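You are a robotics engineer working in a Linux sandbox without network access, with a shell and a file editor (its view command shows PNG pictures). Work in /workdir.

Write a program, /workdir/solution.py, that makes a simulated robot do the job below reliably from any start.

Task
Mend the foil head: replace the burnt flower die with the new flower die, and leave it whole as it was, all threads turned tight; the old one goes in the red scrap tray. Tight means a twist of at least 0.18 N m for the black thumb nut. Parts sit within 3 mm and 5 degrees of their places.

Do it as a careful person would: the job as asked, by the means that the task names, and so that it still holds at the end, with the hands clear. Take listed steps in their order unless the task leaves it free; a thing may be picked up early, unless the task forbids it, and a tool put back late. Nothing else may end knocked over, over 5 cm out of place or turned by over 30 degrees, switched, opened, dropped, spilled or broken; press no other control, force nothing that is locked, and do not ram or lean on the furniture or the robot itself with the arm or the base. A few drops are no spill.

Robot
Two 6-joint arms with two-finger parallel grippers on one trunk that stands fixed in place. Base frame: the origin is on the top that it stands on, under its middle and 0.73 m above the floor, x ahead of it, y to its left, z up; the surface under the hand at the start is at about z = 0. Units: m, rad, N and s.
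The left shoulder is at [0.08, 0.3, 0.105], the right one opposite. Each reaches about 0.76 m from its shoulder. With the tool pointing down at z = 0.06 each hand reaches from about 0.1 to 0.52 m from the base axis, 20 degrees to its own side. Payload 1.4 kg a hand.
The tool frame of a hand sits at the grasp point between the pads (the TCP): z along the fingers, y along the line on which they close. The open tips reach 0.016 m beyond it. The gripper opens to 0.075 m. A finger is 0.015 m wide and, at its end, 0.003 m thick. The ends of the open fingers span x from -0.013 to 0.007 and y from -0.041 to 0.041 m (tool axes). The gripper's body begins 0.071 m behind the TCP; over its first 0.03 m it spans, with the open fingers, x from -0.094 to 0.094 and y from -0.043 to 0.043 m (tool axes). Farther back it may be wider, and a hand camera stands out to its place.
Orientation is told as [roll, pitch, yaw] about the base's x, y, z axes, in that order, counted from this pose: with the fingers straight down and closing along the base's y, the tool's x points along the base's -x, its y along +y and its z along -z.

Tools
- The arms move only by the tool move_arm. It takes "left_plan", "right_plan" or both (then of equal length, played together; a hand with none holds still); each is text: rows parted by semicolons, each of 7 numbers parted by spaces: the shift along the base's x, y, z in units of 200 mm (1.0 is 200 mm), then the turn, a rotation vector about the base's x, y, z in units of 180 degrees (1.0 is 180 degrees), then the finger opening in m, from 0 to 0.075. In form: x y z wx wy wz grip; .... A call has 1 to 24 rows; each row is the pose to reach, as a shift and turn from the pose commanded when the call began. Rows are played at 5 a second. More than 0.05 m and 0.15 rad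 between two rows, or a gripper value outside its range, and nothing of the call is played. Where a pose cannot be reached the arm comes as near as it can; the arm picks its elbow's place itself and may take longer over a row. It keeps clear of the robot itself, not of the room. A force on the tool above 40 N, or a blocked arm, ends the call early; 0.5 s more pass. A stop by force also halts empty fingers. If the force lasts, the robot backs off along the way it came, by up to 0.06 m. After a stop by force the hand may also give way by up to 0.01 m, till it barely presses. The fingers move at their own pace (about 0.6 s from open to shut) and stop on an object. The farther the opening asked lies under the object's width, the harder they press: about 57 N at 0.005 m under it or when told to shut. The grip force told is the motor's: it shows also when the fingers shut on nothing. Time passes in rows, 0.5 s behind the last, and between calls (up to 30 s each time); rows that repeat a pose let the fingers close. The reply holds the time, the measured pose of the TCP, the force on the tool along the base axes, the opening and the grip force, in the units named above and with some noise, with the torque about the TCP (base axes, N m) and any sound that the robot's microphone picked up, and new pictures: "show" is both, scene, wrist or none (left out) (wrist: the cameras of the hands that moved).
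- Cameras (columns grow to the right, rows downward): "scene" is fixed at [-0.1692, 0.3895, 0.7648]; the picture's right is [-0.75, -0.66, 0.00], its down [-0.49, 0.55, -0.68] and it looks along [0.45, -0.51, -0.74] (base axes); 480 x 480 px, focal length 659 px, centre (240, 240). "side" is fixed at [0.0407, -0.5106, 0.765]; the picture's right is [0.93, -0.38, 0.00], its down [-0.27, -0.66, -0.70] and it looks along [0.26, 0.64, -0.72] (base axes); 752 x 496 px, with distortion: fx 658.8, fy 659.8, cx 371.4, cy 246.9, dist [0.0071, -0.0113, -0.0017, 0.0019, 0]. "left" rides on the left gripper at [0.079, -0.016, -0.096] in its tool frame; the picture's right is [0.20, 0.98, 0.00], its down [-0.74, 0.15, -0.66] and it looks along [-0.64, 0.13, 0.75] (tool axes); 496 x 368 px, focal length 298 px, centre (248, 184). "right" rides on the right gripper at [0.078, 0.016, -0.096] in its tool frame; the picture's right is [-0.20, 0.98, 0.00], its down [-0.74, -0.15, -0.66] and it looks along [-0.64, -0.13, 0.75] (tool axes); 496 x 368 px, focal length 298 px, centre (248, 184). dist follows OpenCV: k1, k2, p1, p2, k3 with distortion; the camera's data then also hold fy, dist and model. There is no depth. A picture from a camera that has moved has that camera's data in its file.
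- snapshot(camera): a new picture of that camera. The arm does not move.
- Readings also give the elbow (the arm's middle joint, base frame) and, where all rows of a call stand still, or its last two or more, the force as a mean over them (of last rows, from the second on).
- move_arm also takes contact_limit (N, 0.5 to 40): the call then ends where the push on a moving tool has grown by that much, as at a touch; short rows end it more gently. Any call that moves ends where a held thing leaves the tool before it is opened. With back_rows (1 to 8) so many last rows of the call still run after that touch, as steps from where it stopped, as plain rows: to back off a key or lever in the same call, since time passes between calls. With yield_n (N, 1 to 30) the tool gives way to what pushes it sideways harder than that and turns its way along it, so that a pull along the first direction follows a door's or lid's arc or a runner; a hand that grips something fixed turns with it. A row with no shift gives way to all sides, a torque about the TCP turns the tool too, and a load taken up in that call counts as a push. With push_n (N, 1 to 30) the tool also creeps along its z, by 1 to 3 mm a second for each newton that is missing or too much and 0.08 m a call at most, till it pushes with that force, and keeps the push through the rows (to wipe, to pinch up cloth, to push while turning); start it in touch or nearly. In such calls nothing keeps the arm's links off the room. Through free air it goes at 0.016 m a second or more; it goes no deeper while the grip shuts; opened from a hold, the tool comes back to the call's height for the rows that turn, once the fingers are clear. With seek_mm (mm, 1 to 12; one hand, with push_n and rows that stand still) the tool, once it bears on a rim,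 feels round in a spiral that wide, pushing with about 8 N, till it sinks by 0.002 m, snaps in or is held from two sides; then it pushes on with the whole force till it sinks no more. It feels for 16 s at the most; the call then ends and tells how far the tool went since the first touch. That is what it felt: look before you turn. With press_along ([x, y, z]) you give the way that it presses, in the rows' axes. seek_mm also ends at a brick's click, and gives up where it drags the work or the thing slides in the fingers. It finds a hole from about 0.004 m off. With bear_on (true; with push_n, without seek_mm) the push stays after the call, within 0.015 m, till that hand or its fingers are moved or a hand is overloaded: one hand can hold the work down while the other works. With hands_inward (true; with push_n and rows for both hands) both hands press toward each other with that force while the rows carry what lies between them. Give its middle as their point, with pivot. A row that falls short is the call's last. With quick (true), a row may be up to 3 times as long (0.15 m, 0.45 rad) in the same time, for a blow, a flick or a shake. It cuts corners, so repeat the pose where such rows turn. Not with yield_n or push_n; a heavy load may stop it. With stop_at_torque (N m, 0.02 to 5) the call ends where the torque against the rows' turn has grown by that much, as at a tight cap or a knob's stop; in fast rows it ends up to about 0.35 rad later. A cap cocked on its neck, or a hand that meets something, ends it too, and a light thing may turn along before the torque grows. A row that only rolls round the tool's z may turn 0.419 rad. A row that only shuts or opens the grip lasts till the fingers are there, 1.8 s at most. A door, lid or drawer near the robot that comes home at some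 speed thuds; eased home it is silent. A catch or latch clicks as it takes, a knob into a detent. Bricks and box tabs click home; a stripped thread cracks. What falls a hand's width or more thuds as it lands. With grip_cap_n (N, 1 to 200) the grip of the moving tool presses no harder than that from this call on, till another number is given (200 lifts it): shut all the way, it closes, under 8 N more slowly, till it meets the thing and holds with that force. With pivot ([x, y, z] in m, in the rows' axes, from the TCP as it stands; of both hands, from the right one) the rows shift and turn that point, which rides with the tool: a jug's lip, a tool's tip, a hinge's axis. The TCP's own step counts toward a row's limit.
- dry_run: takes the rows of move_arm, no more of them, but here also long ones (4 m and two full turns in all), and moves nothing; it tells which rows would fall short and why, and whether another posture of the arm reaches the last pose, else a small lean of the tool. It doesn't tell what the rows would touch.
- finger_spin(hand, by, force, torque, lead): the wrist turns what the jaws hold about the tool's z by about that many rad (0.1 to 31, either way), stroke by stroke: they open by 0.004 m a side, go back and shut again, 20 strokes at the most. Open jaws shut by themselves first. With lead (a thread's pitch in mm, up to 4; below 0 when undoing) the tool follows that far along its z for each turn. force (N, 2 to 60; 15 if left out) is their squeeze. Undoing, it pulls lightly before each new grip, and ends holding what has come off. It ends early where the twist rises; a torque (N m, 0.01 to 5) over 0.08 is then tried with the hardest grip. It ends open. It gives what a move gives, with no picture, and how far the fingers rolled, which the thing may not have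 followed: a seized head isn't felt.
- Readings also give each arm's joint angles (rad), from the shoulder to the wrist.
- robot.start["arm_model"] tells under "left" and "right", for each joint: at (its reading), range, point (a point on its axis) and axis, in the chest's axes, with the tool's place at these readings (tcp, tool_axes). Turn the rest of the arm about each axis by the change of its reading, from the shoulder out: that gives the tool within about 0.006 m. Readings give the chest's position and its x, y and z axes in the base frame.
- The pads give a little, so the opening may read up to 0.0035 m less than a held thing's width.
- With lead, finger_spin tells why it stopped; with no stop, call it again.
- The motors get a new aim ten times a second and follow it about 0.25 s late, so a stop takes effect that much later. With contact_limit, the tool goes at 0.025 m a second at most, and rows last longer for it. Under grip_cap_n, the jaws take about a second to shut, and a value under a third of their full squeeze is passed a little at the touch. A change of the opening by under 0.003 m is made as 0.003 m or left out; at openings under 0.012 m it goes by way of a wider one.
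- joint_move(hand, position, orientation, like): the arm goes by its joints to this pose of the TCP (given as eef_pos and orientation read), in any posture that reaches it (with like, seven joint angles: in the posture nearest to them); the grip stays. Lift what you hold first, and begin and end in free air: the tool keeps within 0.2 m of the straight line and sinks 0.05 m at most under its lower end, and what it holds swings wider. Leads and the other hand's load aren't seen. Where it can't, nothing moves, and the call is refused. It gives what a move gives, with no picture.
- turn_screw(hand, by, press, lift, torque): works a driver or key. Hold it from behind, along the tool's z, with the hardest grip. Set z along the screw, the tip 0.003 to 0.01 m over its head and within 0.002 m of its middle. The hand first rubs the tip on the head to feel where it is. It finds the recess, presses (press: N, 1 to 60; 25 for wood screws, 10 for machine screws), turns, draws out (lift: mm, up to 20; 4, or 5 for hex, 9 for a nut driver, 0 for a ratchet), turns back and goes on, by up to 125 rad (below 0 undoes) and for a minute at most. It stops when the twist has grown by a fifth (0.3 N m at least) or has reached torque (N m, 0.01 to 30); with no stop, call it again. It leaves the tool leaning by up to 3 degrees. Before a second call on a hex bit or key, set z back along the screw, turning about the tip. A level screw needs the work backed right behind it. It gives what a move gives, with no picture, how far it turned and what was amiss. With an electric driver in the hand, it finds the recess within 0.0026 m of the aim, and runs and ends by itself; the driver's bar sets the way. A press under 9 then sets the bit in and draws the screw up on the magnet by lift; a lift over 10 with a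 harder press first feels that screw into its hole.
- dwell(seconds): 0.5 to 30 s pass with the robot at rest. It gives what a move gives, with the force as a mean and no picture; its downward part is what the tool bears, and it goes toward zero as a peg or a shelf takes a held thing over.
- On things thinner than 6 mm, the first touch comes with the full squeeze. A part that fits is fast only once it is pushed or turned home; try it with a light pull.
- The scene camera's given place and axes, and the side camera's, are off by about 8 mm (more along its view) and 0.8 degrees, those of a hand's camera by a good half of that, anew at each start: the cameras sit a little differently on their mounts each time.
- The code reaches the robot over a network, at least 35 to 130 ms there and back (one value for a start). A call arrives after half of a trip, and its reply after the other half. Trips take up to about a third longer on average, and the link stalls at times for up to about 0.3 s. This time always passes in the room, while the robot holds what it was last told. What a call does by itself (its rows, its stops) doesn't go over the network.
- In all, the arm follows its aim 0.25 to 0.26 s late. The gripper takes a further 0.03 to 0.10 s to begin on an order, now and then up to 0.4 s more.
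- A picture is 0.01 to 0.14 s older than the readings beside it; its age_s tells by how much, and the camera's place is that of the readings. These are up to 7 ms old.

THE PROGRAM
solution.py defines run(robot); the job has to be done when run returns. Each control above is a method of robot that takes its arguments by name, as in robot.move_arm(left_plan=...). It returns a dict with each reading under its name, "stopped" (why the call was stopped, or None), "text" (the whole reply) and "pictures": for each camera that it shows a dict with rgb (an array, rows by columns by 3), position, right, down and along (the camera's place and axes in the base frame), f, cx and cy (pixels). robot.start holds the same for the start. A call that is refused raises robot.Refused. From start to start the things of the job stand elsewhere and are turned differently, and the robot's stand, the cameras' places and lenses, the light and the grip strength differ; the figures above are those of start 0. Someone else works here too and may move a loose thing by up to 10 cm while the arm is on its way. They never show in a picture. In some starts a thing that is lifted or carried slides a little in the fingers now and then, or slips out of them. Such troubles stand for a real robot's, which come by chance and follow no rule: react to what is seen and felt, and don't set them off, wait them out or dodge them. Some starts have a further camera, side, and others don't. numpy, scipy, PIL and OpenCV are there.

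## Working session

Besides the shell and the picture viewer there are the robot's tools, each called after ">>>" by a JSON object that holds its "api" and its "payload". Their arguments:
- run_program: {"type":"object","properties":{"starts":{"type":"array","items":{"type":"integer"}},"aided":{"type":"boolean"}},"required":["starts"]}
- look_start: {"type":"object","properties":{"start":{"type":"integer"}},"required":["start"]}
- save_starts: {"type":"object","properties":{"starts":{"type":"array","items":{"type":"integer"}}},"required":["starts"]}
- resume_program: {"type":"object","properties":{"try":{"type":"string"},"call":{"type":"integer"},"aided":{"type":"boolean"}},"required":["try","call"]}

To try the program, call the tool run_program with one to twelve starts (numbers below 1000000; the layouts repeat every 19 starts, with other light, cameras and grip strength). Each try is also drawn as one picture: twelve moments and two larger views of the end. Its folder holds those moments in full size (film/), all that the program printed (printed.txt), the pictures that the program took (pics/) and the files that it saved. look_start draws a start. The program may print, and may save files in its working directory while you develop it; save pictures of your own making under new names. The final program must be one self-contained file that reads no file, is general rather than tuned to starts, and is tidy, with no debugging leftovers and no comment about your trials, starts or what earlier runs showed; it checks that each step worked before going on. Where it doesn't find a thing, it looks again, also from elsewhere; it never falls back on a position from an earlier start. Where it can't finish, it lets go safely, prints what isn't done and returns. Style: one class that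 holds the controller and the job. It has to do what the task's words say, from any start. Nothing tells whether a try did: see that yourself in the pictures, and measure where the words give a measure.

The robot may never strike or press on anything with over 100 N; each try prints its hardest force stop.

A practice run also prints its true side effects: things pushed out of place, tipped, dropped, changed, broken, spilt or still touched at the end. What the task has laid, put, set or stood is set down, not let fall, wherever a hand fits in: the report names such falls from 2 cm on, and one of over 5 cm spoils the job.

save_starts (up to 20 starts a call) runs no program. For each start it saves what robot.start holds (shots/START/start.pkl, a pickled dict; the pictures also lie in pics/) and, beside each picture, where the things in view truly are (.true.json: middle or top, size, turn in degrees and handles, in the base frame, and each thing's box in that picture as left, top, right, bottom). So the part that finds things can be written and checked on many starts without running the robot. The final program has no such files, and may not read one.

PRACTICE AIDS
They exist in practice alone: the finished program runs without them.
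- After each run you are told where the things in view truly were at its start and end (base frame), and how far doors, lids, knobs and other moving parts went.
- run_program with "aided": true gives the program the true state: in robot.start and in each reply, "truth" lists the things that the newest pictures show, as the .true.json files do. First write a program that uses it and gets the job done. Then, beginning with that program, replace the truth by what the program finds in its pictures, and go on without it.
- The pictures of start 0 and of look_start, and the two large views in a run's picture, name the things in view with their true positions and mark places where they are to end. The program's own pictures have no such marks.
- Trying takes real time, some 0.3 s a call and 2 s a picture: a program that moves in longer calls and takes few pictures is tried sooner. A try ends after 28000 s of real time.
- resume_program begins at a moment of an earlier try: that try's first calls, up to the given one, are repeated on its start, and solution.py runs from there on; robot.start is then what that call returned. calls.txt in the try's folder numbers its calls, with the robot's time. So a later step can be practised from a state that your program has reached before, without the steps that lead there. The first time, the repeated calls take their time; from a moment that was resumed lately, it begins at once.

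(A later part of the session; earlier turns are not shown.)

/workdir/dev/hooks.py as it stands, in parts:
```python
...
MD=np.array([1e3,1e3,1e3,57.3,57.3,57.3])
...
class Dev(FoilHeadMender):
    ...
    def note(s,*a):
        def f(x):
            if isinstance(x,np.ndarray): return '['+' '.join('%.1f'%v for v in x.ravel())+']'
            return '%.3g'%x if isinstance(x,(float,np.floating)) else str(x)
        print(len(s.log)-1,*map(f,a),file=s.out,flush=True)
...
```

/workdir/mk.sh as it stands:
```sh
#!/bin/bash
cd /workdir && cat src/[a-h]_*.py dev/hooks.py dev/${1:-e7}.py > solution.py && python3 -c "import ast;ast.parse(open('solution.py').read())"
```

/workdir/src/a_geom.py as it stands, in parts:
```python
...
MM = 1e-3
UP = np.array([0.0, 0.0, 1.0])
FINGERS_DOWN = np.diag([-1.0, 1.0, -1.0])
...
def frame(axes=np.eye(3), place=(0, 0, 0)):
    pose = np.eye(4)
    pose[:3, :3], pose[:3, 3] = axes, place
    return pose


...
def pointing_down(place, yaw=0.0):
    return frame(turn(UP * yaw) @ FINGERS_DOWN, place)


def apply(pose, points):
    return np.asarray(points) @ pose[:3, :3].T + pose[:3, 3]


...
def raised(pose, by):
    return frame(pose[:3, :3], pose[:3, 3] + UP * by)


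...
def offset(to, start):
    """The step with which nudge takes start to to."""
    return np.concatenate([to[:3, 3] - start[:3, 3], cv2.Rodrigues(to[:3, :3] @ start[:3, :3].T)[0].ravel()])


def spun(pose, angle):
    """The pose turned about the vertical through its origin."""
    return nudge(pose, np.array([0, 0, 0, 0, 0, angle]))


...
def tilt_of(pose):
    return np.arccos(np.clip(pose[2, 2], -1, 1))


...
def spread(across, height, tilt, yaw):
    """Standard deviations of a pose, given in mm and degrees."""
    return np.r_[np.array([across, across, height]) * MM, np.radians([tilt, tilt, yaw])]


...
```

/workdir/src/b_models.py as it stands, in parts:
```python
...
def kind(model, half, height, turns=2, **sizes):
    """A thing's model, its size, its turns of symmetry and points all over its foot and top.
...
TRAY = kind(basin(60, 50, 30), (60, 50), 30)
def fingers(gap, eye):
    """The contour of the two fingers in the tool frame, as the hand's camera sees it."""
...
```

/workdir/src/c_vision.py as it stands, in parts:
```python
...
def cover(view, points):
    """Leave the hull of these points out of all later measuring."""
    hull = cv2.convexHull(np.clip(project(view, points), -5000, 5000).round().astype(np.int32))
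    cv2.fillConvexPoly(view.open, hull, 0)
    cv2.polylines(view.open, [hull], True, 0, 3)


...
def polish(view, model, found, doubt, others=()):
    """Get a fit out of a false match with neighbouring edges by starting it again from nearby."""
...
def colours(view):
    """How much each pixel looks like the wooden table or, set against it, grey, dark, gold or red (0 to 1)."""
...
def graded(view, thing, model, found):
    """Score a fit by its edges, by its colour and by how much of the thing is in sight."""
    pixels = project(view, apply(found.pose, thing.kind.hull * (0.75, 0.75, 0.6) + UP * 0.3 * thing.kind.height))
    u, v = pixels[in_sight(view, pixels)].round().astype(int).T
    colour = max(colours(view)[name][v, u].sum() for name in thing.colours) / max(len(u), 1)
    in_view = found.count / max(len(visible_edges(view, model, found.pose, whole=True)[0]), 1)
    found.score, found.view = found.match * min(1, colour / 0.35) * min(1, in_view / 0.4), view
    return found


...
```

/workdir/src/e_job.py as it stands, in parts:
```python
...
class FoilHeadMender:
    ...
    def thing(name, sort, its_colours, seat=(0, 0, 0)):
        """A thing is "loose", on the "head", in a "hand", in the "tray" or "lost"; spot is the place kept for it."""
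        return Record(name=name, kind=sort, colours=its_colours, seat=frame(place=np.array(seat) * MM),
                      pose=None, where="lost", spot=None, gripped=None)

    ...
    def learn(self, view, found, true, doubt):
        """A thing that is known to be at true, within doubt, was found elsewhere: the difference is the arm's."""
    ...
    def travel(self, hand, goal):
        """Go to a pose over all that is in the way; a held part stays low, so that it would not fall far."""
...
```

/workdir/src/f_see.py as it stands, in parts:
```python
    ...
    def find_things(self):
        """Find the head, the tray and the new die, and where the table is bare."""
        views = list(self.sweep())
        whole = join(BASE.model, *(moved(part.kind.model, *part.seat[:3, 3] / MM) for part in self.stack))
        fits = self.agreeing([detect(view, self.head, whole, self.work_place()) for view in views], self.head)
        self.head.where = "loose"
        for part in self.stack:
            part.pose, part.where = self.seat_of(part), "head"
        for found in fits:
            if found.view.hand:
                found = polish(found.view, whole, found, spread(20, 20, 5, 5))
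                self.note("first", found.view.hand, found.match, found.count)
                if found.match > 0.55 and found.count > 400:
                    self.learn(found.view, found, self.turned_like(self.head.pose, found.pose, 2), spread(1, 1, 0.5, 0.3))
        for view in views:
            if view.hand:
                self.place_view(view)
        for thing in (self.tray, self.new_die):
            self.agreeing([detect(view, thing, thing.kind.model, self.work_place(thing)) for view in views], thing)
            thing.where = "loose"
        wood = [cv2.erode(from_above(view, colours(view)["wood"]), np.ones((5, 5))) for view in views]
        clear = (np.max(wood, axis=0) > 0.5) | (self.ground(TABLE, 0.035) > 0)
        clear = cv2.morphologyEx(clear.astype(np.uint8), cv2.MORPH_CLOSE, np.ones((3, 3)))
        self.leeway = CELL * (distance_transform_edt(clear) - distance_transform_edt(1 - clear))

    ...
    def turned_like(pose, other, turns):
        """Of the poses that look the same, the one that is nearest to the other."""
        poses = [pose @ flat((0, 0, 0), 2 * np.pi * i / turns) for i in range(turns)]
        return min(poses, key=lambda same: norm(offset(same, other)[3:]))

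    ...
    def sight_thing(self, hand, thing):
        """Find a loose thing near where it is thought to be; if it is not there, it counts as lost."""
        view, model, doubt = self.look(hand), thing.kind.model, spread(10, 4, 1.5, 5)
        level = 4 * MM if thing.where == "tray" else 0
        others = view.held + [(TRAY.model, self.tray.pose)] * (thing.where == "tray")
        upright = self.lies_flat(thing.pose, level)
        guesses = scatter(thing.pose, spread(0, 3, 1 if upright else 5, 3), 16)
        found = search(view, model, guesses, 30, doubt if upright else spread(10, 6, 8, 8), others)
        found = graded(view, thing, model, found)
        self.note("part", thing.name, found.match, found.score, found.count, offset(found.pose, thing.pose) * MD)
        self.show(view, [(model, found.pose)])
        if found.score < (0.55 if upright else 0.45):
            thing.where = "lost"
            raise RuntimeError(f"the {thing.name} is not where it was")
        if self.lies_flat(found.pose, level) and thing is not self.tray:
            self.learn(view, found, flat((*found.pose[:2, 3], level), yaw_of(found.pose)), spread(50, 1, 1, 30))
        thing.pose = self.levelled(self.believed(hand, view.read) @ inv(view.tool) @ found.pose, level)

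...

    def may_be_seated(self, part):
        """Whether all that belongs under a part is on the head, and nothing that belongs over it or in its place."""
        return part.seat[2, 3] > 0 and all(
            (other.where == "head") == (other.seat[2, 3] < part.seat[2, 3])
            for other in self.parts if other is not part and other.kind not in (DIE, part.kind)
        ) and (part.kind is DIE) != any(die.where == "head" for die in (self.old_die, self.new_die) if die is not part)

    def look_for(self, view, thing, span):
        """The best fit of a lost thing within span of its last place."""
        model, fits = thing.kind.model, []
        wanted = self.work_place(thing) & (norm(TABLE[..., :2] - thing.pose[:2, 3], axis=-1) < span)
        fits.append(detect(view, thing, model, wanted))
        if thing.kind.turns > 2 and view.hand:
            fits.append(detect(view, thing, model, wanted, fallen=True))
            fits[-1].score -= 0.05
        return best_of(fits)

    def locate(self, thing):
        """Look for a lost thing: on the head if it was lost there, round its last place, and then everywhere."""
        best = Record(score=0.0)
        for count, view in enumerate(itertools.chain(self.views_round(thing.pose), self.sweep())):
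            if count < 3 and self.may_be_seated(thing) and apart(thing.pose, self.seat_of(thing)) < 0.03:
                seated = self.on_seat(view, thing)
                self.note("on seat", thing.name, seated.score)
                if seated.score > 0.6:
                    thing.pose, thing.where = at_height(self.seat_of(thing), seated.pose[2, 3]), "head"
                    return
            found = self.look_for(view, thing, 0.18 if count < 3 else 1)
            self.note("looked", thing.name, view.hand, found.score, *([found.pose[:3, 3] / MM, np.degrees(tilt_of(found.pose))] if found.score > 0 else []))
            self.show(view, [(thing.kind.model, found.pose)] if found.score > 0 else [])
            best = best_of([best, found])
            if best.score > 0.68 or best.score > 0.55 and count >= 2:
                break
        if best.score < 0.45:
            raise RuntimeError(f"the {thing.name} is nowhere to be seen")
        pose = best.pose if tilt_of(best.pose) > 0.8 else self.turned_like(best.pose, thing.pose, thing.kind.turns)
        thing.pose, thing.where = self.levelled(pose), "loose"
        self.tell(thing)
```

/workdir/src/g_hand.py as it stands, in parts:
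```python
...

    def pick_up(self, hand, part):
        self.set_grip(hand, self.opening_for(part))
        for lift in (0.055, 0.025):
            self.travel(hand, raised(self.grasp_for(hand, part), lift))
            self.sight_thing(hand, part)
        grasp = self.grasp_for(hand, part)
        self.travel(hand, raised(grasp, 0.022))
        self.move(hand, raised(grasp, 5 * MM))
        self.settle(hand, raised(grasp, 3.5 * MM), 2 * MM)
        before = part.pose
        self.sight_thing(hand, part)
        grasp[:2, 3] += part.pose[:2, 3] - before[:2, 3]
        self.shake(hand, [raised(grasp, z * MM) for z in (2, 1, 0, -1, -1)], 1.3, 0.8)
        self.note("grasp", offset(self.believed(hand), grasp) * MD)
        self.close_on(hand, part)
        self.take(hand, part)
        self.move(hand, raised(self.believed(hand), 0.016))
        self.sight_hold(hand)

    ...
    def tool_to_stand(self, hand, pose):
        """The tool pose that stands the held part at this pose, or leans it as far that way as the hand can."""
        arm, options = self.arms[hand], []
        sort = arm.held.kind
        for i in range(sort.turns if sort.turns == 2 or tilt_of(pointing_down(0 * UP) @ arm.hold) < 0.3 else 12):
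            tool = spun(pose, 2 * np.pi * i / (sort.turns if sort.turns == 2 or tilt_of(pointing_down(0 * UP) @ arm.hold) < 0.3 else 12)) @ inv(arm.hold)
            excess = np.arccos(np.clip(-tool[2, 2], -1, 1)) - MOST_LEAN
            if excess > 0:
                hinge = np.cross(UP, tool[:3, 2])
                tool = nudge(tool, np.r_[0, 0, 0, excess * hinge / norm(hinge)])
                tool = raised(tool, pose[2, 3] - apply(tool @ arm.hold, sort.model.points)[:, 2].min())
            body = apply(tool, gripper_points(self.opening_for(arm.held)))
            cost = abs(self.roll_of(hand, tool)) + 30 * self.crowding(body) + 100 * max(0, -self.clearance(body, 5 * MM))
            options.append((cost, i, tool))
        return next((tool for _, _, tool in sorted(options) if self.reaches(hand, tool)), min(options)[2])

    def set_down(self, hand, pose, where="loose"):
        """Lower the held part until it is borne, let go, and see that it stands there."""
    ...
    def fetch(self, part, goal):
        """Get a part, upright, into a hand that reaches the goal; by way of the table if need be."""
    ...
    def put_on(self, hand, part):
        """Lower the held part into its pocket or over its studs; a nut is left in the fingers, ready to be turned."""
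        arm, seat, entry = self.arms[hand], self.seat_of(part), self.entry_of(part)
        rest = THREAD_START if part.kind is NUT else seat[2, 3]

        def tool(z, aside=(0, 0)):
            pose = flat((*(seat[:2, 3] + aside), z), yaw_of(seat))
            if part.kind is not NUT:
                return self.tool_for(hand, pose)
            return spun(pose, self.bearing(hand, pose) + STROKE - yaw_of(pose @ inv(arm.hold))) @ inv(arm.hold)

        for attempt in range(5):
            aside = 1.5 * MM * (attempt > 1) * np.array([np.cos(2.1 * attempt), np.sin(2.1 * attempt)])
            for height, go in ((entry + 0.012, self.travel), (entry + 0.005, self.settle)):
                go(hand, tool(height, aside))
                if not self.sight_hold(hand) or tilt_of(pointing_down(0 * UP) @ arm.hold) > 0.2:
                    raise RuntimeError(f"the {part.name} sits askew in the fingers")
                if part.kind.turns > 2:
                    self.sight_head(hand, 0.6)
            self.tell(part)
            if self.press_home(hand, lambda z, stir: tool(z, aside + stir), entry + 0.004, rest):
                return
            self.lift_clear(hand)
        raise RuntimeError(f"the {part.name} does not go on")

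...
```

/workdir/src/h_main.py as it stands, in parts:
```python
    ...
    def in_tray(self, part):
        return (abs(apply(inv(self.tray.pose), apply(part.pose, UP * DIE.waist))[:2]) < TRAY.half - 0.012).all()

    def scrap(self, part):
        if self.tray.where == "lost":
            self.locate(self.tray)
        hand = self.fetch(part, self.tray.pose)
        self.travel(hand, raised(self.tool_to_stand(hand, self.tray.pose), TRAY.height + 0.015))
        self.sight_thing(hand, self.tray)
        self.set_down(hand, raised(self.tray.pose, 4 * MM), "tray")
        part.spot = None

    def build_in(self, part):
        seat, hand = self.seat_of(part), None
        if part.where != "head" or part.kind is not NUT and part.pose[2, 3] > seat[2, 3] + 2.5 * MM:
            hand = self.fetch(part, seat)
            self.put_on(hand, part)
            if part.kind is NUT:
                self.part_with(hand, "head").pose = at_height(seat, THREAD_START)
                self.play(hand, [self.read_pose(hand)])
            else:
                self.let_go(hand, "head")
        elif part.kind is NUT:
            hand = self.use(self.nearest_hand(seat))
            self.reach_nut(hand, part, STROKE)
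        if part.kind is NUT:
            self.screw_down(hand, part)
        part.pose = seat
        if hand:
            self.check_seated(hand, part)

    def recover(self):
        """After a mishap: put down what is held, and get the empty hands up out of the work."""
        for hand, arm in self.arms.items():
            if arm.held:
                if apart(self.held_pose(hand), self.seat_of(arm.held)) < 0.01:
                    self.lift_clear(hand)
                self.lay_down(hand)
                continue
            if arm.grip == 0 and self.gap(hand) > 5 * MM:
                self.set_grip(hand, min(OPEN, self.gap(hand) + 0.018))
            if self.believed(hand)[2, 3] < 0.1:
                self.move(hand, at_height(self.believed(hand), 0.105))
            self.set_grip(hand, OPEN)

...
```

View /tmp/m.png

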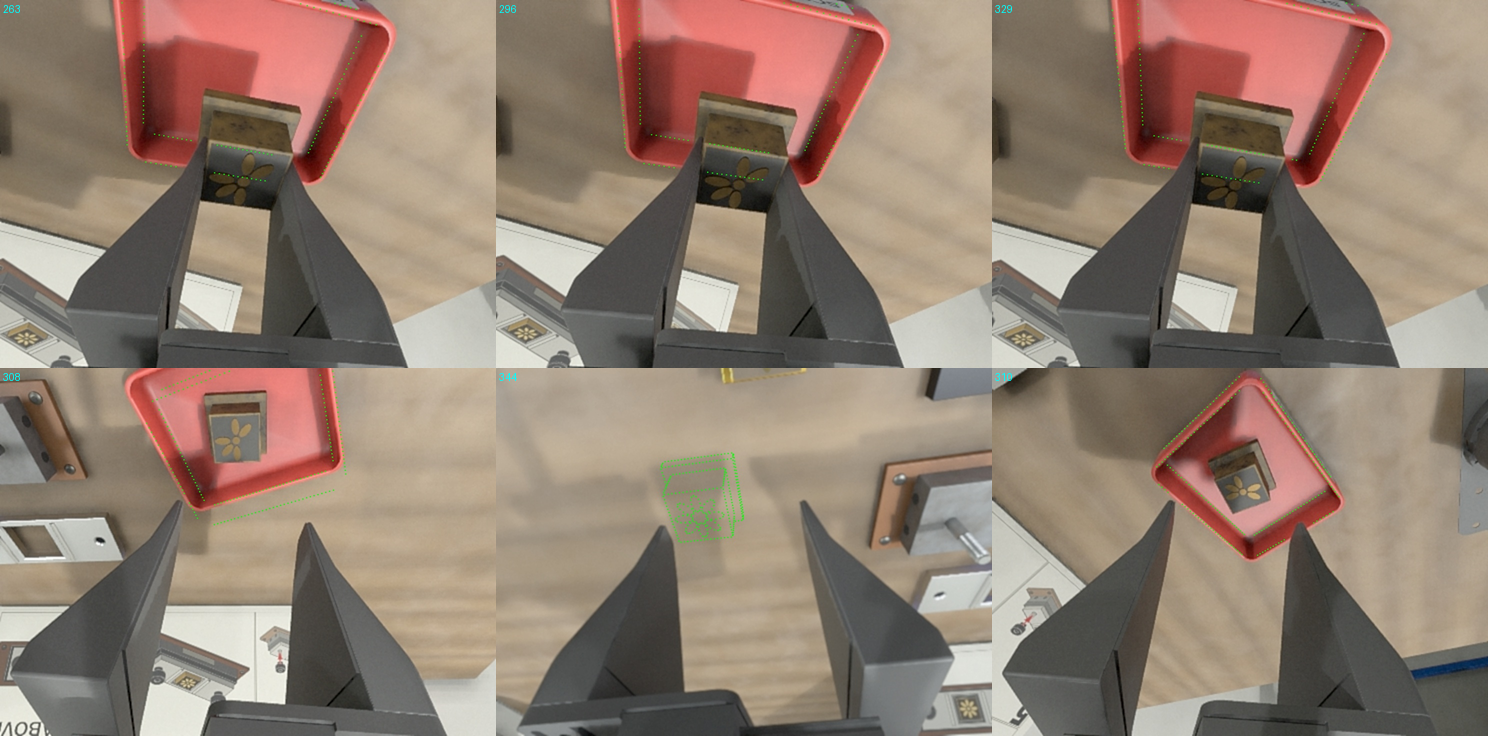

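```bash
cd /workdir && cat > /tmp/p.py <<'EOF'
import re
def sub(f,a,b,n=1):
    s=open(f).read()
    assert a in s,(f,a)
    open(f,'w').write(s.replace(a,b,n))
def cut(f,start,end,new=''):
    s=open(f).read()
    i=s.index(start);j=s.index(end,i)
    open(f,'w').write(s[:i]+new+s[j:])
EOF
cp /tmp/p.py dev/p.py; cat > /tmp/e.py <<'EOF'
exec(open('/workdir/dev/p.py').read())
F='src/f_see.py';G='src/g_hand.py';H='src/h_main.py';C='src/c_vision.py'
sub(F,'''        for found in fits:
            if found.view.hand:
                found = polish(found.view, whole, found, spread(20, 20, 5, 5))
                self.note("first", found.view.hand, found.match, found.count)
                if found.match > 0.55 and found.count > 400:
                    self.learn(found.view, found, self.turned_like(self.head.pose, found.pose, 2), spread(1, 1, 0.5, 0.3))
''','''        for view, found in ((found.view, found) for found in fits if found.view.hand):
            found = polish(view, whole, found, spread(20, 20, 5, 5))
            self.note("first", view.hand, found.match, found.count)
            if found.match > 0.55 and found.count > 400:
                self.learn(view, found, self.turned_like(self.head.pose, found.pose, 2), spread(1, 1, 0.5, 0.3))
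''')
cut(F,'    def may_be_seated','    def look_for')
sub(F,'count < 3 and self.may_be_seated(thing) and apart','count < 3 and apart')
sub(C,'''    colour = max(colours(view)[name][v, u].sum() for name in thing.colours) / max(len(u), 1)
''','''    found.colour = max(colours(view)[name][v, u].sum() for name in thing.colours) / max(len(u), 1)
''')
sub(C,'min(1, colour / 0.35)','min(1, found.colour / 0.35)')
sub(F,'''        others = view.held + [(TRAY.model, self.tray.pose)] * (thing.where == "tray")
''','''        others = [(TRAY.model, self.tray.pose)] * (thing.where == "tray")
        if view.held:
            cover(view, apply(view.held[0][1], self.arms[hand].held.kind.hull))
''')
sub(F,'''found.match, found.score, found.count, offset(found.pose, thing.pose) * MD)''','''found.match, found.score, found.colour, found.count, offset(found.pose, thing.pose) * MD)''')
sub(F,'''        if found.score < (0.55 if upright else 0.45):
''','''        if found.score < (0.35 if thing is self.tray and found.colour > 0.9 else 0.55 if upright else 0.45):
''')
sub(G,'''        for i in range(sort.turns if sort.turns == 2 or tilt_of(pointing_down(0 * UP) @ arm.hold) < 0.3 else 12):
            tool = spun(pose, 2 * np.pi * i / (sort.turns if sort.turns == 2 or tilt_of(pointing_down(0 * UP) @ arm.hold) < 0.3 else 12)) @ inv(arm.hold)
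''','''        turns = 12 if sort.turns > 2 and self.slant(hand) > 0.3 else sort.turns
        for i in range(turns):
            tool = spun(pose, 2 * np.pi * i / turns) @ inv(arm.hold)
''')
sub(G,'tilt_of(pointing_down(0 * UP) @ arm.hold) > 0.2','self.slant(hand) > 0.2')
sub(G,'''    def pick_up(self''','''    def slant(self, hand):
        """The angle between the held part's axis and the fingers."""
        return tilt_of(frame(FINGERS_DOWN) @ self.arms[hand].hold)

    def pick_up(self''')
cut(H,'    def scrap(','    def build_in','''    def scrap(self, part):
        if part.where == "head" or not self.in_tray(part):
            hand = self.fetch(part, self.tray.pose)
            self.travel(hand, raised(self.tool_to_stand(hand, self.tray.pose), TRAY.height + 0.015))
            self.sight_thing(hand, self.tray)
            self.set_down(hand, raised(self.tray.pose, 4 * MM), "tray")
            if not self.in_tray(part):
                raise RuntimeError(f"the {part.name} is not in the tray")
        part.where, part.spot = "tray", None

''')
sub(H,'''            if arm.held:
                if apart''','''            if arm.held:
                if self.tray.where == "lost":
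                    self.locate(self.tray)
                if apart''')
EOF
python3 /tmp/e.py && ./mk.sh e10 && echo ok
```

```text
ok
```

>>> {"api": "run_program", "payload": {"starts": [20,21,22,24,25,26,27,28], "aided": true}}

```text
start 20: the program ran to its end; ended at 761 s after 322 calls; force stops 0; side effects: none; picture: runs/018_start20/film.png
truly, at the start (base frame, m): new flower die middle [0.217, -0.127, 0.016], turned 119.0 degrees; black die frame middle [0.31, -0.03, 0.029], turned -90.0 degrees; silver foil guide middle [0.31, -0.03, 0.04], turned -90.0 degrees; black thumb nut middle [0.31, 0.034, 0.055], turned -90.0 degrees; black thumb nut middle [0.31, -0.094, 0.055], turned -90.0 degrees; burnt flower die middle [0.31, -0.03, 0.032], turned -90.0 degrees; scrap top [0.202, 0.156, 0.004], turned -54.0 degrees; red scrap tray middle [0.202, 0.156, 0.015], turned -54.0 degrees; foil head leaflet middle [0.559, -0.083, 0.133], turned -91.0 degrees; white mouth seal middle [0.35, -0.595, 0.006], turned 90.0 degrees; orange shoulder ring middle [0.255, -0.615, 0.007], turned 90.0 degrees; silvered glass liner middle [0.365, -0.69, 0.078], turned 90.0 degrees; black liner cushion middle [0.255, -0.705, 0.01], turned 90.0 degrees
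truly, at the end (base frame, m): new flower die middle [0.217, -0.127, 0.016], turned 119.0 degrees; black die frame middle [0.16, -0.03, 0.005], turned -120.0 degrees; silver foil guide middle [0.34, -0.202, 0.006], turned -150.0 degrees; black thumb nut middle [0.326, 0.136, 0.011], turned -54.0 degrees; black thumb nut middle [0.349, -0.299, 0.011], turned -104.0 degrees; burnt flower die middle [0.31, -0.03, 0.032], turned -90.0 degrees; scrap top [0.202, 0.156, 0.004], turned -54.0 degrees; red scrap tray middle [0.202, 0.156, 0.015], turned -54.0 degrees; white mouth seal middle [0.35, -0.595, 0.006], turned 90.0 degrees; orange shoulder ring middle [0.255, -0.615, 0.007], turned 90.0 degrees; silvered glass liner middle [0.365, -0.69, 0.078], turned 90.0 degrees; foil head leaflet middle [0.559, -0.083, 0.133], turned -91.0 degrees; black liner cushion middle [0.255, -0.705, 0.01], turned 90.0 degrees
Mishap: the head cannot be made out.
Mishap: the head cannot be made out.
Mishap: the head cannot be made out.
Mishap: the head cannot be made out.
Mishap: the head cannot be made out.
Mishap: the head cannot be made out.
Mishap: the head cannot be made out.
Given up, as the head cannot be made out. Not done: putting the burnt die in the tray; fitting the new die; fitting the die frame; fitting the foil guide; fitting the thumb nut; fitting the thumb nut.

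start 21: the program ran to its end; ended at 1435 s after 567 calls; force stops 0; side effects: none; picture: runs/018_start21/film.png
truly, at the start (base frame, m): new flower die middle [0.174, -0.173, 0.016], turned -73.0 degrees; black die frame middle [0.31, -0.08, 0.029], turned -90.0 degrees; silver foil guide middle [0.31, -0.08, 0.04], turned -90.0 degrees; black thumb nut middle [0.31, -0.016, 0.055], turned -90.0 degrees; black thumb nut middle [0.31, -0.144, 0.055], turned -90.0 degrees; burnt flower die middle [0.31, -0.08, 0.032], turned -90.0 degrees; scrap top [0.167, 0.102, 0.004], turned -86.0 degrees; foil head leaflet middle [0.545, -0.065, 0.133], turned -91.0 degrees; red scrap tray middle [0.167, 0.102, 0.015], turned -86.0 degrees; white mouth seal middle [0.35, -0.645, 0.006], turned 90.0 degrees
truly, at the end (base frame, m): new flower die middle [0.31, -0.08, 0.032], turned -90.0 degrees; black die frame middle [0.31, -0.08, 0.029], turned -90.0 degrees; silver foil guide middle [0.31, -0.08, 0.04], turned -90.0 degrees; black thumb nut middle [0.31, -0.016, 0.055], turned -36.0 degrees; black thumb nut middle [0.31, -0.144, 0.055], turned 7.0 degrees; burnt flower die middle [0.164, 0.091, 0.02], turned 5.0 degrees; scrap top [0.167, 0.102, 0.004], turned -86.0 degrees; red scrap tray middle [0.167, 0.102, 0.015], turned -86.0 degrees; orange shoulder ring middle [0.255, -0.665, 0.007], turned 90.0 degrees; foil head leaflet middle [0.545, -0.065, 0.133], turned -91.0 degrees; silvered glass liner middle [0.365, -0.74, 0.078], turned 90.0 degrees; black liner cushion middle [0.255, -0.755, 0.01], turned 90.0 degrees
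Done: the head is whole with the new die, both nuts are tight, and the burnt die is in the tray.

start 22: the program ran to its end; ended at 1539 s after 617 calls; force stops 0; side effects: none; picture: runs/018_start22/film.png
truly, at the start (base frame, m): new flower die middle [0.363, -0.234, 0.016], turned 172.0 degrees; black die frame middle [0.31, -0.08, 0.029], turned -90.0 degrees; silver foil guide middle [0.31, -0.08, 0.04], turned -90.0 degrees; black thumb nut middle [0.31, -0.016, 0.055], turned -90.0 degrees; black thumb nut middle [0.31, -0.144, 0.055], turned -90.0 degrees; burnt flower die middle [0.31, -0.08, 0.032], turned -90.0 degrees; scrap top [0.235, 0.153, 0.004], turned -89.0 degrees; foil head leaflet middle [0.554, -0.135, 0.133], turned -95.0 degrees; red scrap tray middle [0.235, 0.153, 0.015], turned -89.0 degrees; white mouth seal middle [0.35, -0.645, 0.006], turned 90.0 degrees; orange shoulder ring middle [0.255, -0.665, 0.007], turned 90.0 degrees
truly, at the end (base frame, m): new flower die middle [0.31, -0.08, 0.032], turned -180.0 degrees; black die frame middle [0.31, -0.08, 0.029], turned -90.0 degrees; silver foil guide middle [0.31, -0.08, 0.04], turned -90.0 degrees; black thumb nut middle [0.31, -0.016, 0.055], turned -28.0 degrees; black thumb nut middle [0.31, -0.144, 0.055], turned -3.0 degrees; burnt flower die middle [0.233, 0.155, 0.02], turned 91.0 degrees; scrap top [0.235, 0.153, 0.004], turned -89.0 degrees; red scrap tray middle [0.235, 0.153, 0.015], turned -89.0 degrees; white mouth seal middle [0.35, -0.645, 0.006], turned 90.0 degrees; orange shoulder ring middle [0.255, -0.665, 0.007], turned 90.0 degrees; foil head leaflet middle [0.554, -0.135, 0.133], turned -95.0 degrees; silvered glass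 liner middle [0.365, -0.74, 0.078], turned 90.0 degrees; black liner cushion middle [0.255, -0.755, 0.01], turned 90.0 degrees
Mishap: the burnt die is not where it was.
Done: the head is whole with the new die, both nuts are tight, and the burnt die is in the tray.

start 24: the program ran to its end; ended at 1530 s after 609 calls; force stops 0; side effects: none; picture: runs/018_start24/film.png
truly, at the start (base frame, m): new flower die middle [0.144, -0.145, 0.016], turned -90.0 degrees; black die frame middle [0.31, 0.02, 0.029], turned -90.0 degrees; silver foil guide middle [0.31, 0.02, 0.04], turned -90.0 degrees; black thumb nut middle [0.31, 0.084, 0.055], turned -90.0 degrees; black thumb nut middle [0.31, -0.044, 0.055], turned -90.0 degrees; burnt flower die middle [0.31, 0.02, 0.032], turned -90.0 degrees; scrap top [0.181, 0.167, 0.004], turned -59.0 degrees; red scrap tray middle [0.181, 0.167, 0.015], turned -59.0 degrees; foil head leaflet middle [0.544, -0.051, 0.133], turned -99.0 degrees; silvered glass liner middle [0.365, -0.64, 0.078], turned 90.0 degrees; black liner cushion middle [0.255, -0.655, 0.01], turned 90.0 degrees
truly, at the end (base frame, m): new flower die middle [0.31, 0.02, 0.032], turned -90.0 degrees; black die frame middle [0.31, 0.02, 0.029], turned -90.0 degrees; silver foil guide middle [0.31, 0.02, 0.04], turned -90.0 degrees; black thumb nut middle [0.31, 0.084, 0.055], turned -30.0 degrees; black thumb nut middle [0.31, -0.044, 0.055], turned -19.0 degrees; burnt flower die middle [0.178, 0.172, 0.02], turned -60.0 degrees; scrap top [0.181, 0.167, 0.004], turned -59.0 degrees; red scrap tray middle [0.181, 0.167, 0.015], turned -59.0 degrees; white mouth seal middle [0.35, -0.545, 0.006], turned 90.0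 degrees; silvered glass liner middle [0.365, -0.64, 0.078], turned 90.0 degrees; black liner cushion middle [0.255, -0.655, 0.01], turned 90.0 degrees; foil head leaflet middle [0.544, -0.051, 0.133], turned -99.0 degrees
Mishap: the burnt die is not where it was.
Mishap: the burnt die is not where it was.
Done: the head is whole with the new die, both nuts are tight, and the burnt die is in the tray.

start 25: the program ran to its end; ended at 1769 s after 723 calls; force stops 0; side effects: none; picture: runs/018_start25/film.png
truly, at the start (base frame, m): new flower die middle [0.18, 0.053, 0.016], turned -130.0 degrees; black die frame middle [0.31, -0.08, 0.029], turned -90.0 degrees; silver foil guide middle [0.31, -0.08, 0.04], turned -90.0 degrees; black thumb nut middle [0.31, -0.016, 0.055], turned -90.0 degrees; black thumb nut middle [0.31, -0.144, 0.055], turned -90.0 degrees; burnt flower die middle [0.31, -0.08, 0.032], turned -90.0 degrees; scrap top [0.305, 0.192, 0.004], turned -110.0 degrees; red scrap tray middle [0.305, 0.192, 0.015], turned -110.0 degrees; foil head leaflet middle [0.545, -0.084, 0.133], turned -73.0 degrees; white mouth seal middle [0.35, -0.645, 0.006], turned 90.0 degrees; silvered glass liner middle [0.365, -0.74, 0.078], turned 90.0 degrees
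truly, at the end (base frame, m): new flower die middle [0.31, -0.08, 0.032], turned 90.0 degrees; black die frame middle [0.31, -0.08, 0.029], turned -90.0 degrees; silver foil guide middle [0.31, -0.08, 0.04], turned -90.0 degrees; black thumb nut middle [0.31, -0.016, 0.055], turned -18.0 degrees; black thumb nut middle [0.31, -0.144, 0.055], turned -20.0 degrees; burnt flower die middle [0.217, -0.085, 0.016], turned 0.0 degrees; scrap top [0.305, 0.192, 0.004], turned -110.0 degrees; red scrap tray middle [0.305, 0.192, 0.015], turned -110.0 degrees; white mouth seal middle [0.35, -0.645, 0.006], turned 90.0 degrees; orange shoulder ring middle [0.255, -0.665, 0.007], turned 90.0 degrees; foil head leaflet middle [0.545, -0.084, 0.133], turned -73.0 degrees
Mishap: the burnt die is not where it was.
Mishap: the burnt die is not where it was.
Mishap: the burnt die is not where it was.
Mishap: the new die is not where it was.
Mishap: the new die is not where it was.
Mishap: the fingers missed the new die.
Done: the head is whole with the new die, both nuts are tight, and the burnt die is in the tray.

start 26: the program ran to its end; ended at 1536 s after 630 calls; force stops 0; side effects: none; picture: runs/018_start26/film.png
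truly, at the start (base frame, m): new flower die middle [0.385, -0.119, 0.016], turned 33.0 degrees; black die frame middle [0.31, 0.02, 0.029], turned -90.0 degrees; silver foil guide middle [0.31, 0.02, 0.04], turned -90.0 degrees; black thumb nut middle [0.31, 0.084, 0.055], turned -90.0 degrees; black thumb nut middle [0.31, -0.044, 0.055], turned -90.0 degrees; burnt flower die middle [0.31, 0.02, 0.032], turned -90.0 degrees; scrap top [0.18, 0.188, 0.004], turned -98.0 degrees; red scrap tray middle [0.18, 0.188, 0.015], turned -98.0 degrees; white mouth seal middle [0.35, -0.545, 0.006], turned 90.0 degrees; foil head leaflet middle [0.555, -0.026, 0.133], turned -88.0 degrees; orange shoulder ring middle [0.255, -0.565, 0.007], turned 90.0 degrees; silvered glass liner middle [0.365, -0.64, 0.078], turned 90.0 degrees
truly, at the end (base frame, m): new flower die middle [0.31, 0.02, 0.032], turned 90.0 degrees; black die frame middle [0.31, 0.02, 0.029], turned -90.0 degrees; silver foil guide middle [0.31, 0.02, 0.04], turned -90.0 degrees; black thumb nut middle [0.31, 0.084, 0.055], turned -37.0 degrees; black thumb nut middle [0.31, -0.044, 0.055], turned -28.0 degrees; burnt flower die middle [0.179, 0.187, 0.02], turned -9.0 degrees; scrap top [0.18, 0.187, 0.004], turned -98.0 degrees; red scrap tray middle [0.18, 0.187, 0.015], turned -98.0 degrees; white mouth seal middle [0.35, -0.545, 0.006], turned 90.0 degrees; orange shoulder ring middle [0.255, -0.565, 0.007], turned 90.0 degrees; silvered glass liner middle [0.365, -0.64, 0.078], turned 90.0 degrees; black liner cushion middle [0.255, -0.655, 0.01], turned 90.0 degrees; foil head leaflet middle [0.555, -0.026, 0.133], turned -88.0 degrees
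Mishap: the scrap tray is not where it was.
Mishap: the die frame does not sit in its place.
Done: the head is whole with the new die, both nuts are tight, and the burnt die is in the tray.

start 27: the program ran to its end; ended at 1743 s after 710 calls; force stops 0; side effects: none; picture: runs/018_start27/film.png
truly, at the start (base frame, m): new flower die middle [0.07, -0.148, 0.016], turned -111.0 degrees; black die frame middle [0.26, -0.08, 0.029], turned -90.0 degrees; silver foil guide middle [0.26, -0.08, 0.04], turned -90.0 degrees; black thumb nut middle [0.26, -0.016, 0.055], turned -90.0 degrees; black thumb nut middle [0.26, -0.144, 0.055], turned -90.0 degrees; burnt flower die middle [0.26, -0.08, 0.032], turned -90.0 degrees; scrap top [0.243, 0.107, 0.004], turned -95.0 degrees; red scrap tray middle [0.243, 0.107, 0.015], turned -95.0 degrees; foil head leaflet middle [0.515, 0.001, 0.133], turned -85.0 degrees; white mouth seal middle [0.3, -0.645, 0.006], turned 90.0 degrees; orange shoulder ring middle [0.205, -0.665, 0.007], turned 90.0 degrees
truly, at the end (base frame, m): new flower die middle [0.26, -0.08, 0.032], turned -180.0 degrees; black die frame middle [0.26, -0.08, 0.029], turned -90.0 degrees; silver foil guide middle [0.26, -0.08, 0.04], turned -90.0 degrees; black thumb nut middle [0.26, -0.016, 0.055], turned -24.0 degrees; black thumb nut middle [0.26, -0.144, 0.055], turned -7.0 degrees; burnt flower die middle [0.202, -0.07, 0.016], turned -92.0 degrees; scrap top [0.243, 0.107, 0.004], turned -95.0 degrees; red scrap tray middle [0.243, 0.107, 0.015], turned -95.0 degrees; white mouth seal middle [0.3, -0.645, 0.006], turned 90.0 degrees; orange shoulder ring middle [0.205, -0.665, 0.007], turned 90.0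 degrees; foil head leaflet middle [0.515, 0.001, 0.133], turned -85.0 degrees; silvered glass liner middle [0.315, -0.74, 0.078], turned 90.0 degrees
Mishap: the burnt die is not where it was.
Mishap: the fingers missed the burnt die.
Mishap: the new die is not where it was.
Done: the head is whole with the new die, both nuts are tight, and the burnt die is in the tray.

start 28: the program ran to its end; ended at 868 s after 347 calls; force stops 0; side effects: none; picture: runs/018_start28/film.png
truly, at the start (base frame, m): new flower die middle [0.382, -0.137, 0.016], turned 27.0 degrees; black die frame middle [0.26, -0.13, 0.029], turned -90.0 degrees; silver foil guide middle [0.26, -0.13, 0.04], turned -90.0 degrees; black thumb nut middle [0.26, -0.066, 0.055], turned -90.0 degrees; black thumb nut middle [0.26, -0.194, 0.055], turned -90.0 degrees; burnt flower die middle [0.26, -0.13, 0.032], turned -90.0 degrees; scrap top [0.215, 0.124, 0.004], turned -60.0 degrees; red scrap tray middle [0.215, 0.124, 0.015], turned -60.0 degrees; foil head leaflet middle [0.552, -0.047, 0.133], turned -83.0 degrees; white mouth seal middle [0.3, -0.695, 0.006], turned 90.0 degrees
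truly, at the end (base frame, m): new flower die middle [0.382, -0.137, 0.016], turned 27.0 degrees; black die frame middle [0.356, -0.277, 0.005], turned -90.0 degrees; silver foil guide middle [0.257, -0.338, 0.006], turned -90.0 degrees; black thumb nut middle [0.175, -0.005, 0.011], turned -65.0 degrees; black thumb nut middle [0.347, -0.061, 0.011], turned -74.0 degrees; burnt flower die middle [0.165, -0.084, 0.016], turned 0.0 degrees; scrap top [0.215, 0.124, 0.004], turned -60.0 degrees; red scrap tray middle [0.215, 0.124, 0.015], turned -60.0 degrees; white mouth seal middle [0.3, -0.695, 0.006], turned 90.0 degrees; foil head leaflet middle [0.552, -0.047, 0.133], turned -83.0 degrees; orange shoulder ring middle [0.205, -0.715, 0.007], turned 90.0 degrees
Mishap: the burnt die is not where it was.
Mishap: the burnt die is not where it was.
Mishap: the burnt die is not where it was.
Mishap: the burnt die is not where it was.
Mishap: the burnt die is not where it was.
Mishap: the burnt die is not where it was.
Mishap: the burnt die is not where it was.
Given up, as the burnt die is not where it was. Not done: putting the burnt die in the tray; fitting the new die; fitting the die frame; fitting the foil guide; fitting the thumb nut; fitting the thumb nut.
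```

```bash
cd /workdir/runs && for s in 20; do echo == $s; grep -n -B9 -A3 -m1 TROUBLE 018_start$s/notes.txt | cut -c1-170; done; for s in 22 25 27 28; do echo == $s; grep -E "burnt die|TROUBLE|truth|new die" 018_start$s/notes.txt | grep -v found | head -24| cut -c1-150; done
```

```text
== 20
122-261 dry right 2 every row is in reach
123-262 travel right [160.0 -18.9 32.2] top 35.6 miss [0.7 1.5 -2.7 0.5 -0.1 0.0]
124-264 down [0.3 -0.1 1.6 -0.0 0.0 0.1]
125-268 part die frame 0.776 0.776 0.815 199 [0.3 -0.9 1.6 -0.4 -0.0 0.1]
126-270 travel right [250.0 -330.0 150.0] top 150 miss [-0.2 -0.9 -1.3 0.1 0.4 -0.3]
127-273 travel left [311.4 -25.7 105.0] top 151 miss [0.1 2.7 -3.5 2.2 0.6 -0.1]
128-274 head left 0.437 616 [-0.4 -0.6 -0.9 -1.4 -0.8 0.1]
129-275 travel left [311.4 -25.7 90.0] top 108 miss [1.3 -2.8 -4.4 0.1 -0.1 -0.2]
130-276 head left 0.465 646 [0.8 -0.8 -1.3 -0.8 0.1 -0.1]
131:276 TROUBLE the head cannot be made out
132-280 travel left [311.4 -25.7 105.0] top 105 miss [-1.0 0.5 -3.5 1.6 1.0 -0.2]
133-281 head left 0.459 620 [0.0 -0.3 -1.3 -1.2 -0.3 -0.1]
134-282 travel left [311.4 -25.7 90.0] top 108 miss [1.8 -3.0 -4.6 0.2 -0.1 -0.1]
== 22
31 init new die [-2.0 2.9] -0.677
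31 spots [('burnt die', [220.0, -60.0], 90), ('die frame', [130.0, -80.0], 90), ('foil guide', [270.0, -280.0], 90), ('thumb nut', [220.0, -140.0], 90
266 closed burnt die 31.8
268 hold burnt die 0.655 219 [0.3 0.2 1.3 -0.9 2.9 0.0] [-0.5 0.2 31.7]
271 hold burnt die 0.493 218 [0.4 0.1 -0.2 -0.2 0.4 0.1] [-0.2 0.4 31.5]
277 part burnt die 0.609 0.609 0.88 325 [1.0 -0.1 -0.1 0.3 0.8 0.5]
283 part burnt die 0.648 0.648 0.596 326 [4.9 -2.6 -0.0 2.0 -0.9 -0.9]
285 part burnt die 0.578 0.578 0.601 306 [-1.0 -1.8 -0.9 1.0 0.1 -0.4]
289 part burnt die 0.54 0.54 0.584 304 [0.1 -0.0 0.4 0.7 0.1 0.1]
289 TROUBLE the burnt die is not where it was
296 looked burnt die right 0.637 [213.3 -68.6 32.5] 175
298 looked burnt die right 0.693 [220.3 -60.8 -0.9] 0.289
298    truth [([0.222, -0.068, 0.016], 0.0, 0)]
303 part burnt die 0.646 0.646 0.449 327 [3.0 -10.3 0.1 0.6 -0.2 -0.7]
305 part burnt die 0.57 0.57 0.588 286 [-0.3 -1.7 0.1 0.5 -0.1 -0.0]
309 part burnt die 0.556 0.556 0.596 304 [0.5 0.1 -0.3 0.4 -0.1 0.3]
311 closed burnt die 31.8
313 hold burnt die 0.432 207 [0.5 0.2 -0.9 -0.2 -0.1 -0.1] [-1.5 0.2 29.7]
317 hold burnt die 0.623 205 [0.7 0.2 -0.1 0.2 2.9 0.1] [-1.3 0.2 30.6]
323 part burnt die 0.675 0.675 0.699 306 [-1.8 1.3 0.8 1.0 0.0 -0.2]
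327 part new die 0.795 0.795 0.602 325 [-1.3 0.8 -3.4 -1.0 0.8 0.5]
329 part new die 0.705 0.705 0.884 326 [1.8 -1.0 -3.8 -0.3 1.8 -0.8]
333 part new die 0.711 0.711 0.738 325 [-0.1 0.3 -2.0 -0.3 1.7 0.3]
335 closed new die 31.8
== 25
30 init new die [-10.1 4.2] -1.05
30 spots [('burnt die', [210.0, -80.0], 90), ('die frame', [120.0, -100.0], 90), ('foil guide', [370.0, -240.0], 30), ('thumb nut', [210.0, -160.0], 9
281 closed burnt die 31.8
283 hold burnt die 0.702 223 [0.2 -0.1 1.0 -0.6 2.6 -0.3] [0.1 -0.1 32.7]
285 hold burnt die 0.613 224 [0.2 0.2 -0.1 -0.3 0.3 -0.1] [0.3 0.1 32.6]
291 part burnt die 0.686 0.686 0.86 326 [-1.7 -1.4 -0.0 -0.0 0.9 0.3]
297 part burnt die 0.663 0.663 0.373 296 [-3.1 0.7 6.2 -0.0 0.4 -0.1]
299 part burnt die 0.581 0.581 0.54 305 [0.3 -1.8 0.1 -0.2 0.6 -0.2]
303 part burnt die 0.538 0.538 0.497 305 [0.6 0.1 1.0 -0.4 0.1 0.2]
303 TROUBLE the burnt die is not where it was
310 looked burnt die right 0.717 [200.3 -89.1 32.6] 174
310    truth [([0.217, -0.085, 0.016], 0.0, 0)]
315 part burnt die 0.561 0.418 0.261 161 [8.8 4.5 -16.5 8.4 3.2 0.7]
315 TROUBLE the burnt die is not where it was
321 looked burnt die right 0.716 [181.3 55.3 21.0] 91
321    truth [([0.217, -0.085, 0.016], 0.0, 0)]
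327 part burnt die 0.243 0.243 0.804 260 [-13.3 -3.0 -2.9 -3.2 5.9 6.0]
327 TROUBLE the burnt die is not where it was
331 looked burnt die left 0.582 [205.9 -84.2 1.0] 0.864
333 looked burnt die left 0.833 [168.8 55.8 0.8] 1.74
333    truth [([0.217, -0.085, 0.016], 0.0, 0)]
337 part burnt die 0.855 0.855 0.505 319 [0.6 -1.1 2.1 0.2 0.4 -0.2]
340 part burnt die 0.779 0.779 0.671 287 [0.6 -0.5 0.8 0.4 1.1 0.1]
345 part burnt die 0.783 0.783 0.629 284 [-0.3 -0.4 0.5 1.0 0.5 0.5]
== 27
30 init new die [-11.7 -7.9] 0.305
30 spots [('burnt die', [170.0, -80.0], 92), ('die frame', [310.0, -260.0], 32), ('foil guide', [120.0, 100.0], 92), ('thumb nut', [390.0, -320.0], 92
270 closed burnt die 31.7
272 hold burnt die 0.479 214 [-1.3 -0.2 1.4 -0.3 2.1 0.2] [-1.6 -0.2 31.4]
275 hold burnt die 0.468 214 [0.1 0.1 -0.1 -0.1 -0.1 0.1] [-1.4 -0.2 31.3]
282 part burnt die 0.544 0.544 0.527 326 [0.8 -1.9 0.1 -0.2 0.4 0.2]
282 TROUBLE the burnt die is not where it was
286 looked burnt die right 0.448 [-14.2 -2.8 20.7] 108
288 looked burnt die right 0.683 [67.8 -162.8 0.4] 0.579
288    truth [([0.173, -0.073, 0.016], -90.0, 0)]
301 part burnt die 0.65 0.65 0.807 339 [-1.6 4.6 -0.6 -0.1 0.9 -0.1]
304 part burnt die 0.697 0.697 0.733 326 [-0.9 0.9 0.6 -1.5 1.1 0.3]
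309 part burnt die 0.611 0.611 0.901 326 [0.9 0.4 0.1 -1.3 0.8 -0.6]
311 closed burnt die 31.7
313 hold burnt die 0.65 220 [-0.4 -0.2 0.1 -0.7 1.5 0.0] [0.4 -0.2 30.8]
316 hold burnt die 0.731 223 [0.4 -0.1 -0.6 0.2 -0.1 -0.1] [0.8 -0.3 30.2]
324 part burnt die 0.751 0.751 0.667 339 [0.3 -1.8 0.2 -0.1 -0.0 -1.1]
330 part burnt die 0.666 0.666 0.77 291 [-12.3 -0.9 1.4 -1.5 0.6 0.5]
333 part burnt die 0.629 0.629 0.822 326 [0.6 -1.6 -0.7 1.3 0.9 -0.2]
341 part burnt die 0.593 0.593 0.847 307 [-0.2 -0.1 -2.4 1.2 0.7 0.1]
343 closed burnt die 0
343 TROUBLE the fingers missed the burnt die
350 looked burnt die right 0.646 [141.9 -108.3 27.1] 174
352 looked burnt die right 0.846 [146.4 -105.2 1.7] 0.499
== 28
31 init new die [6.1 -1.8] -1.22
31 spots [('burnt die', [170.0, -80.0], 89), ('die frame', [360.0, -280.0], 89), ('foil guide', [260.0, -340.0], 89), ('thumb nut', [350.0, -60.0], 89
256 closed burnt die 31.7
258 hold burnt die 0.618 222 [0.2 0.0 1.2 -0.8 3.2 -0.1] [0.4 0.0 31.4]
262 hold burnt die 0.468 223 [0.3 0.1 -0.0 -0.1 0.4 0.1] [0.8 0.1 31.4]
269 part burnt die 0.536 0.536 0.951 325 [-0.7 -1.1 0.5 0.3 0.9 0.5]
269 TROUBLE the burnt die is not where it was
273 looked burnt die right 0.618 [164.9 -88.6 32.0] 174
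275 looked burnt die right 0.649 [169.3 -80.3 -1.7] 0.321
277 looked burnt die right 0.604 [169.3 -79.9 -0.1] 0.572
277    truth [([0.165, -0.084, 0.016], 0.0, 0)]
283 part burnt die 0.49 0.49 0.549 292 [-2.9 -0.2 0.7 -1.4 0.7 0.2]
283 TROUBLE the burnt die is not where it was
289 looked burnt die right 0.69 [169.4 -80.2 -1.1] 0.716
289    truth [([0.165, -0.084, 0.016], 0.0, 0)]
295 part burnt die 0.486 0.486 0.559 292 [-2.9 -0.3 0.4 -1.5 0.5 -0.2]
295 TROUBLE the burnt die is not where it was
301 looked burnt die right 0.696 [169.8 -80.0 -0.7] 0.724
301    truth [([0.165, -0.084, 0.016], 0.0, 0)]
307 part burnt die 0.53 0.53 0.509 291 [-4.1 -0.5 0.5 -1.4 0.6 -0.1]
307 TROUBLE the burnt die is not where it was
313 looked burnt die right 0.714 [169.4 -80.2 -0.8] 0.644
313    truth [([0.165, -0.084, 0.016], 0.0, 0)]
319 part burnt die 0.517 0.517 0.477 292 [-2.4 0.4 0.5 -1.1 0.8 -0.0]
```

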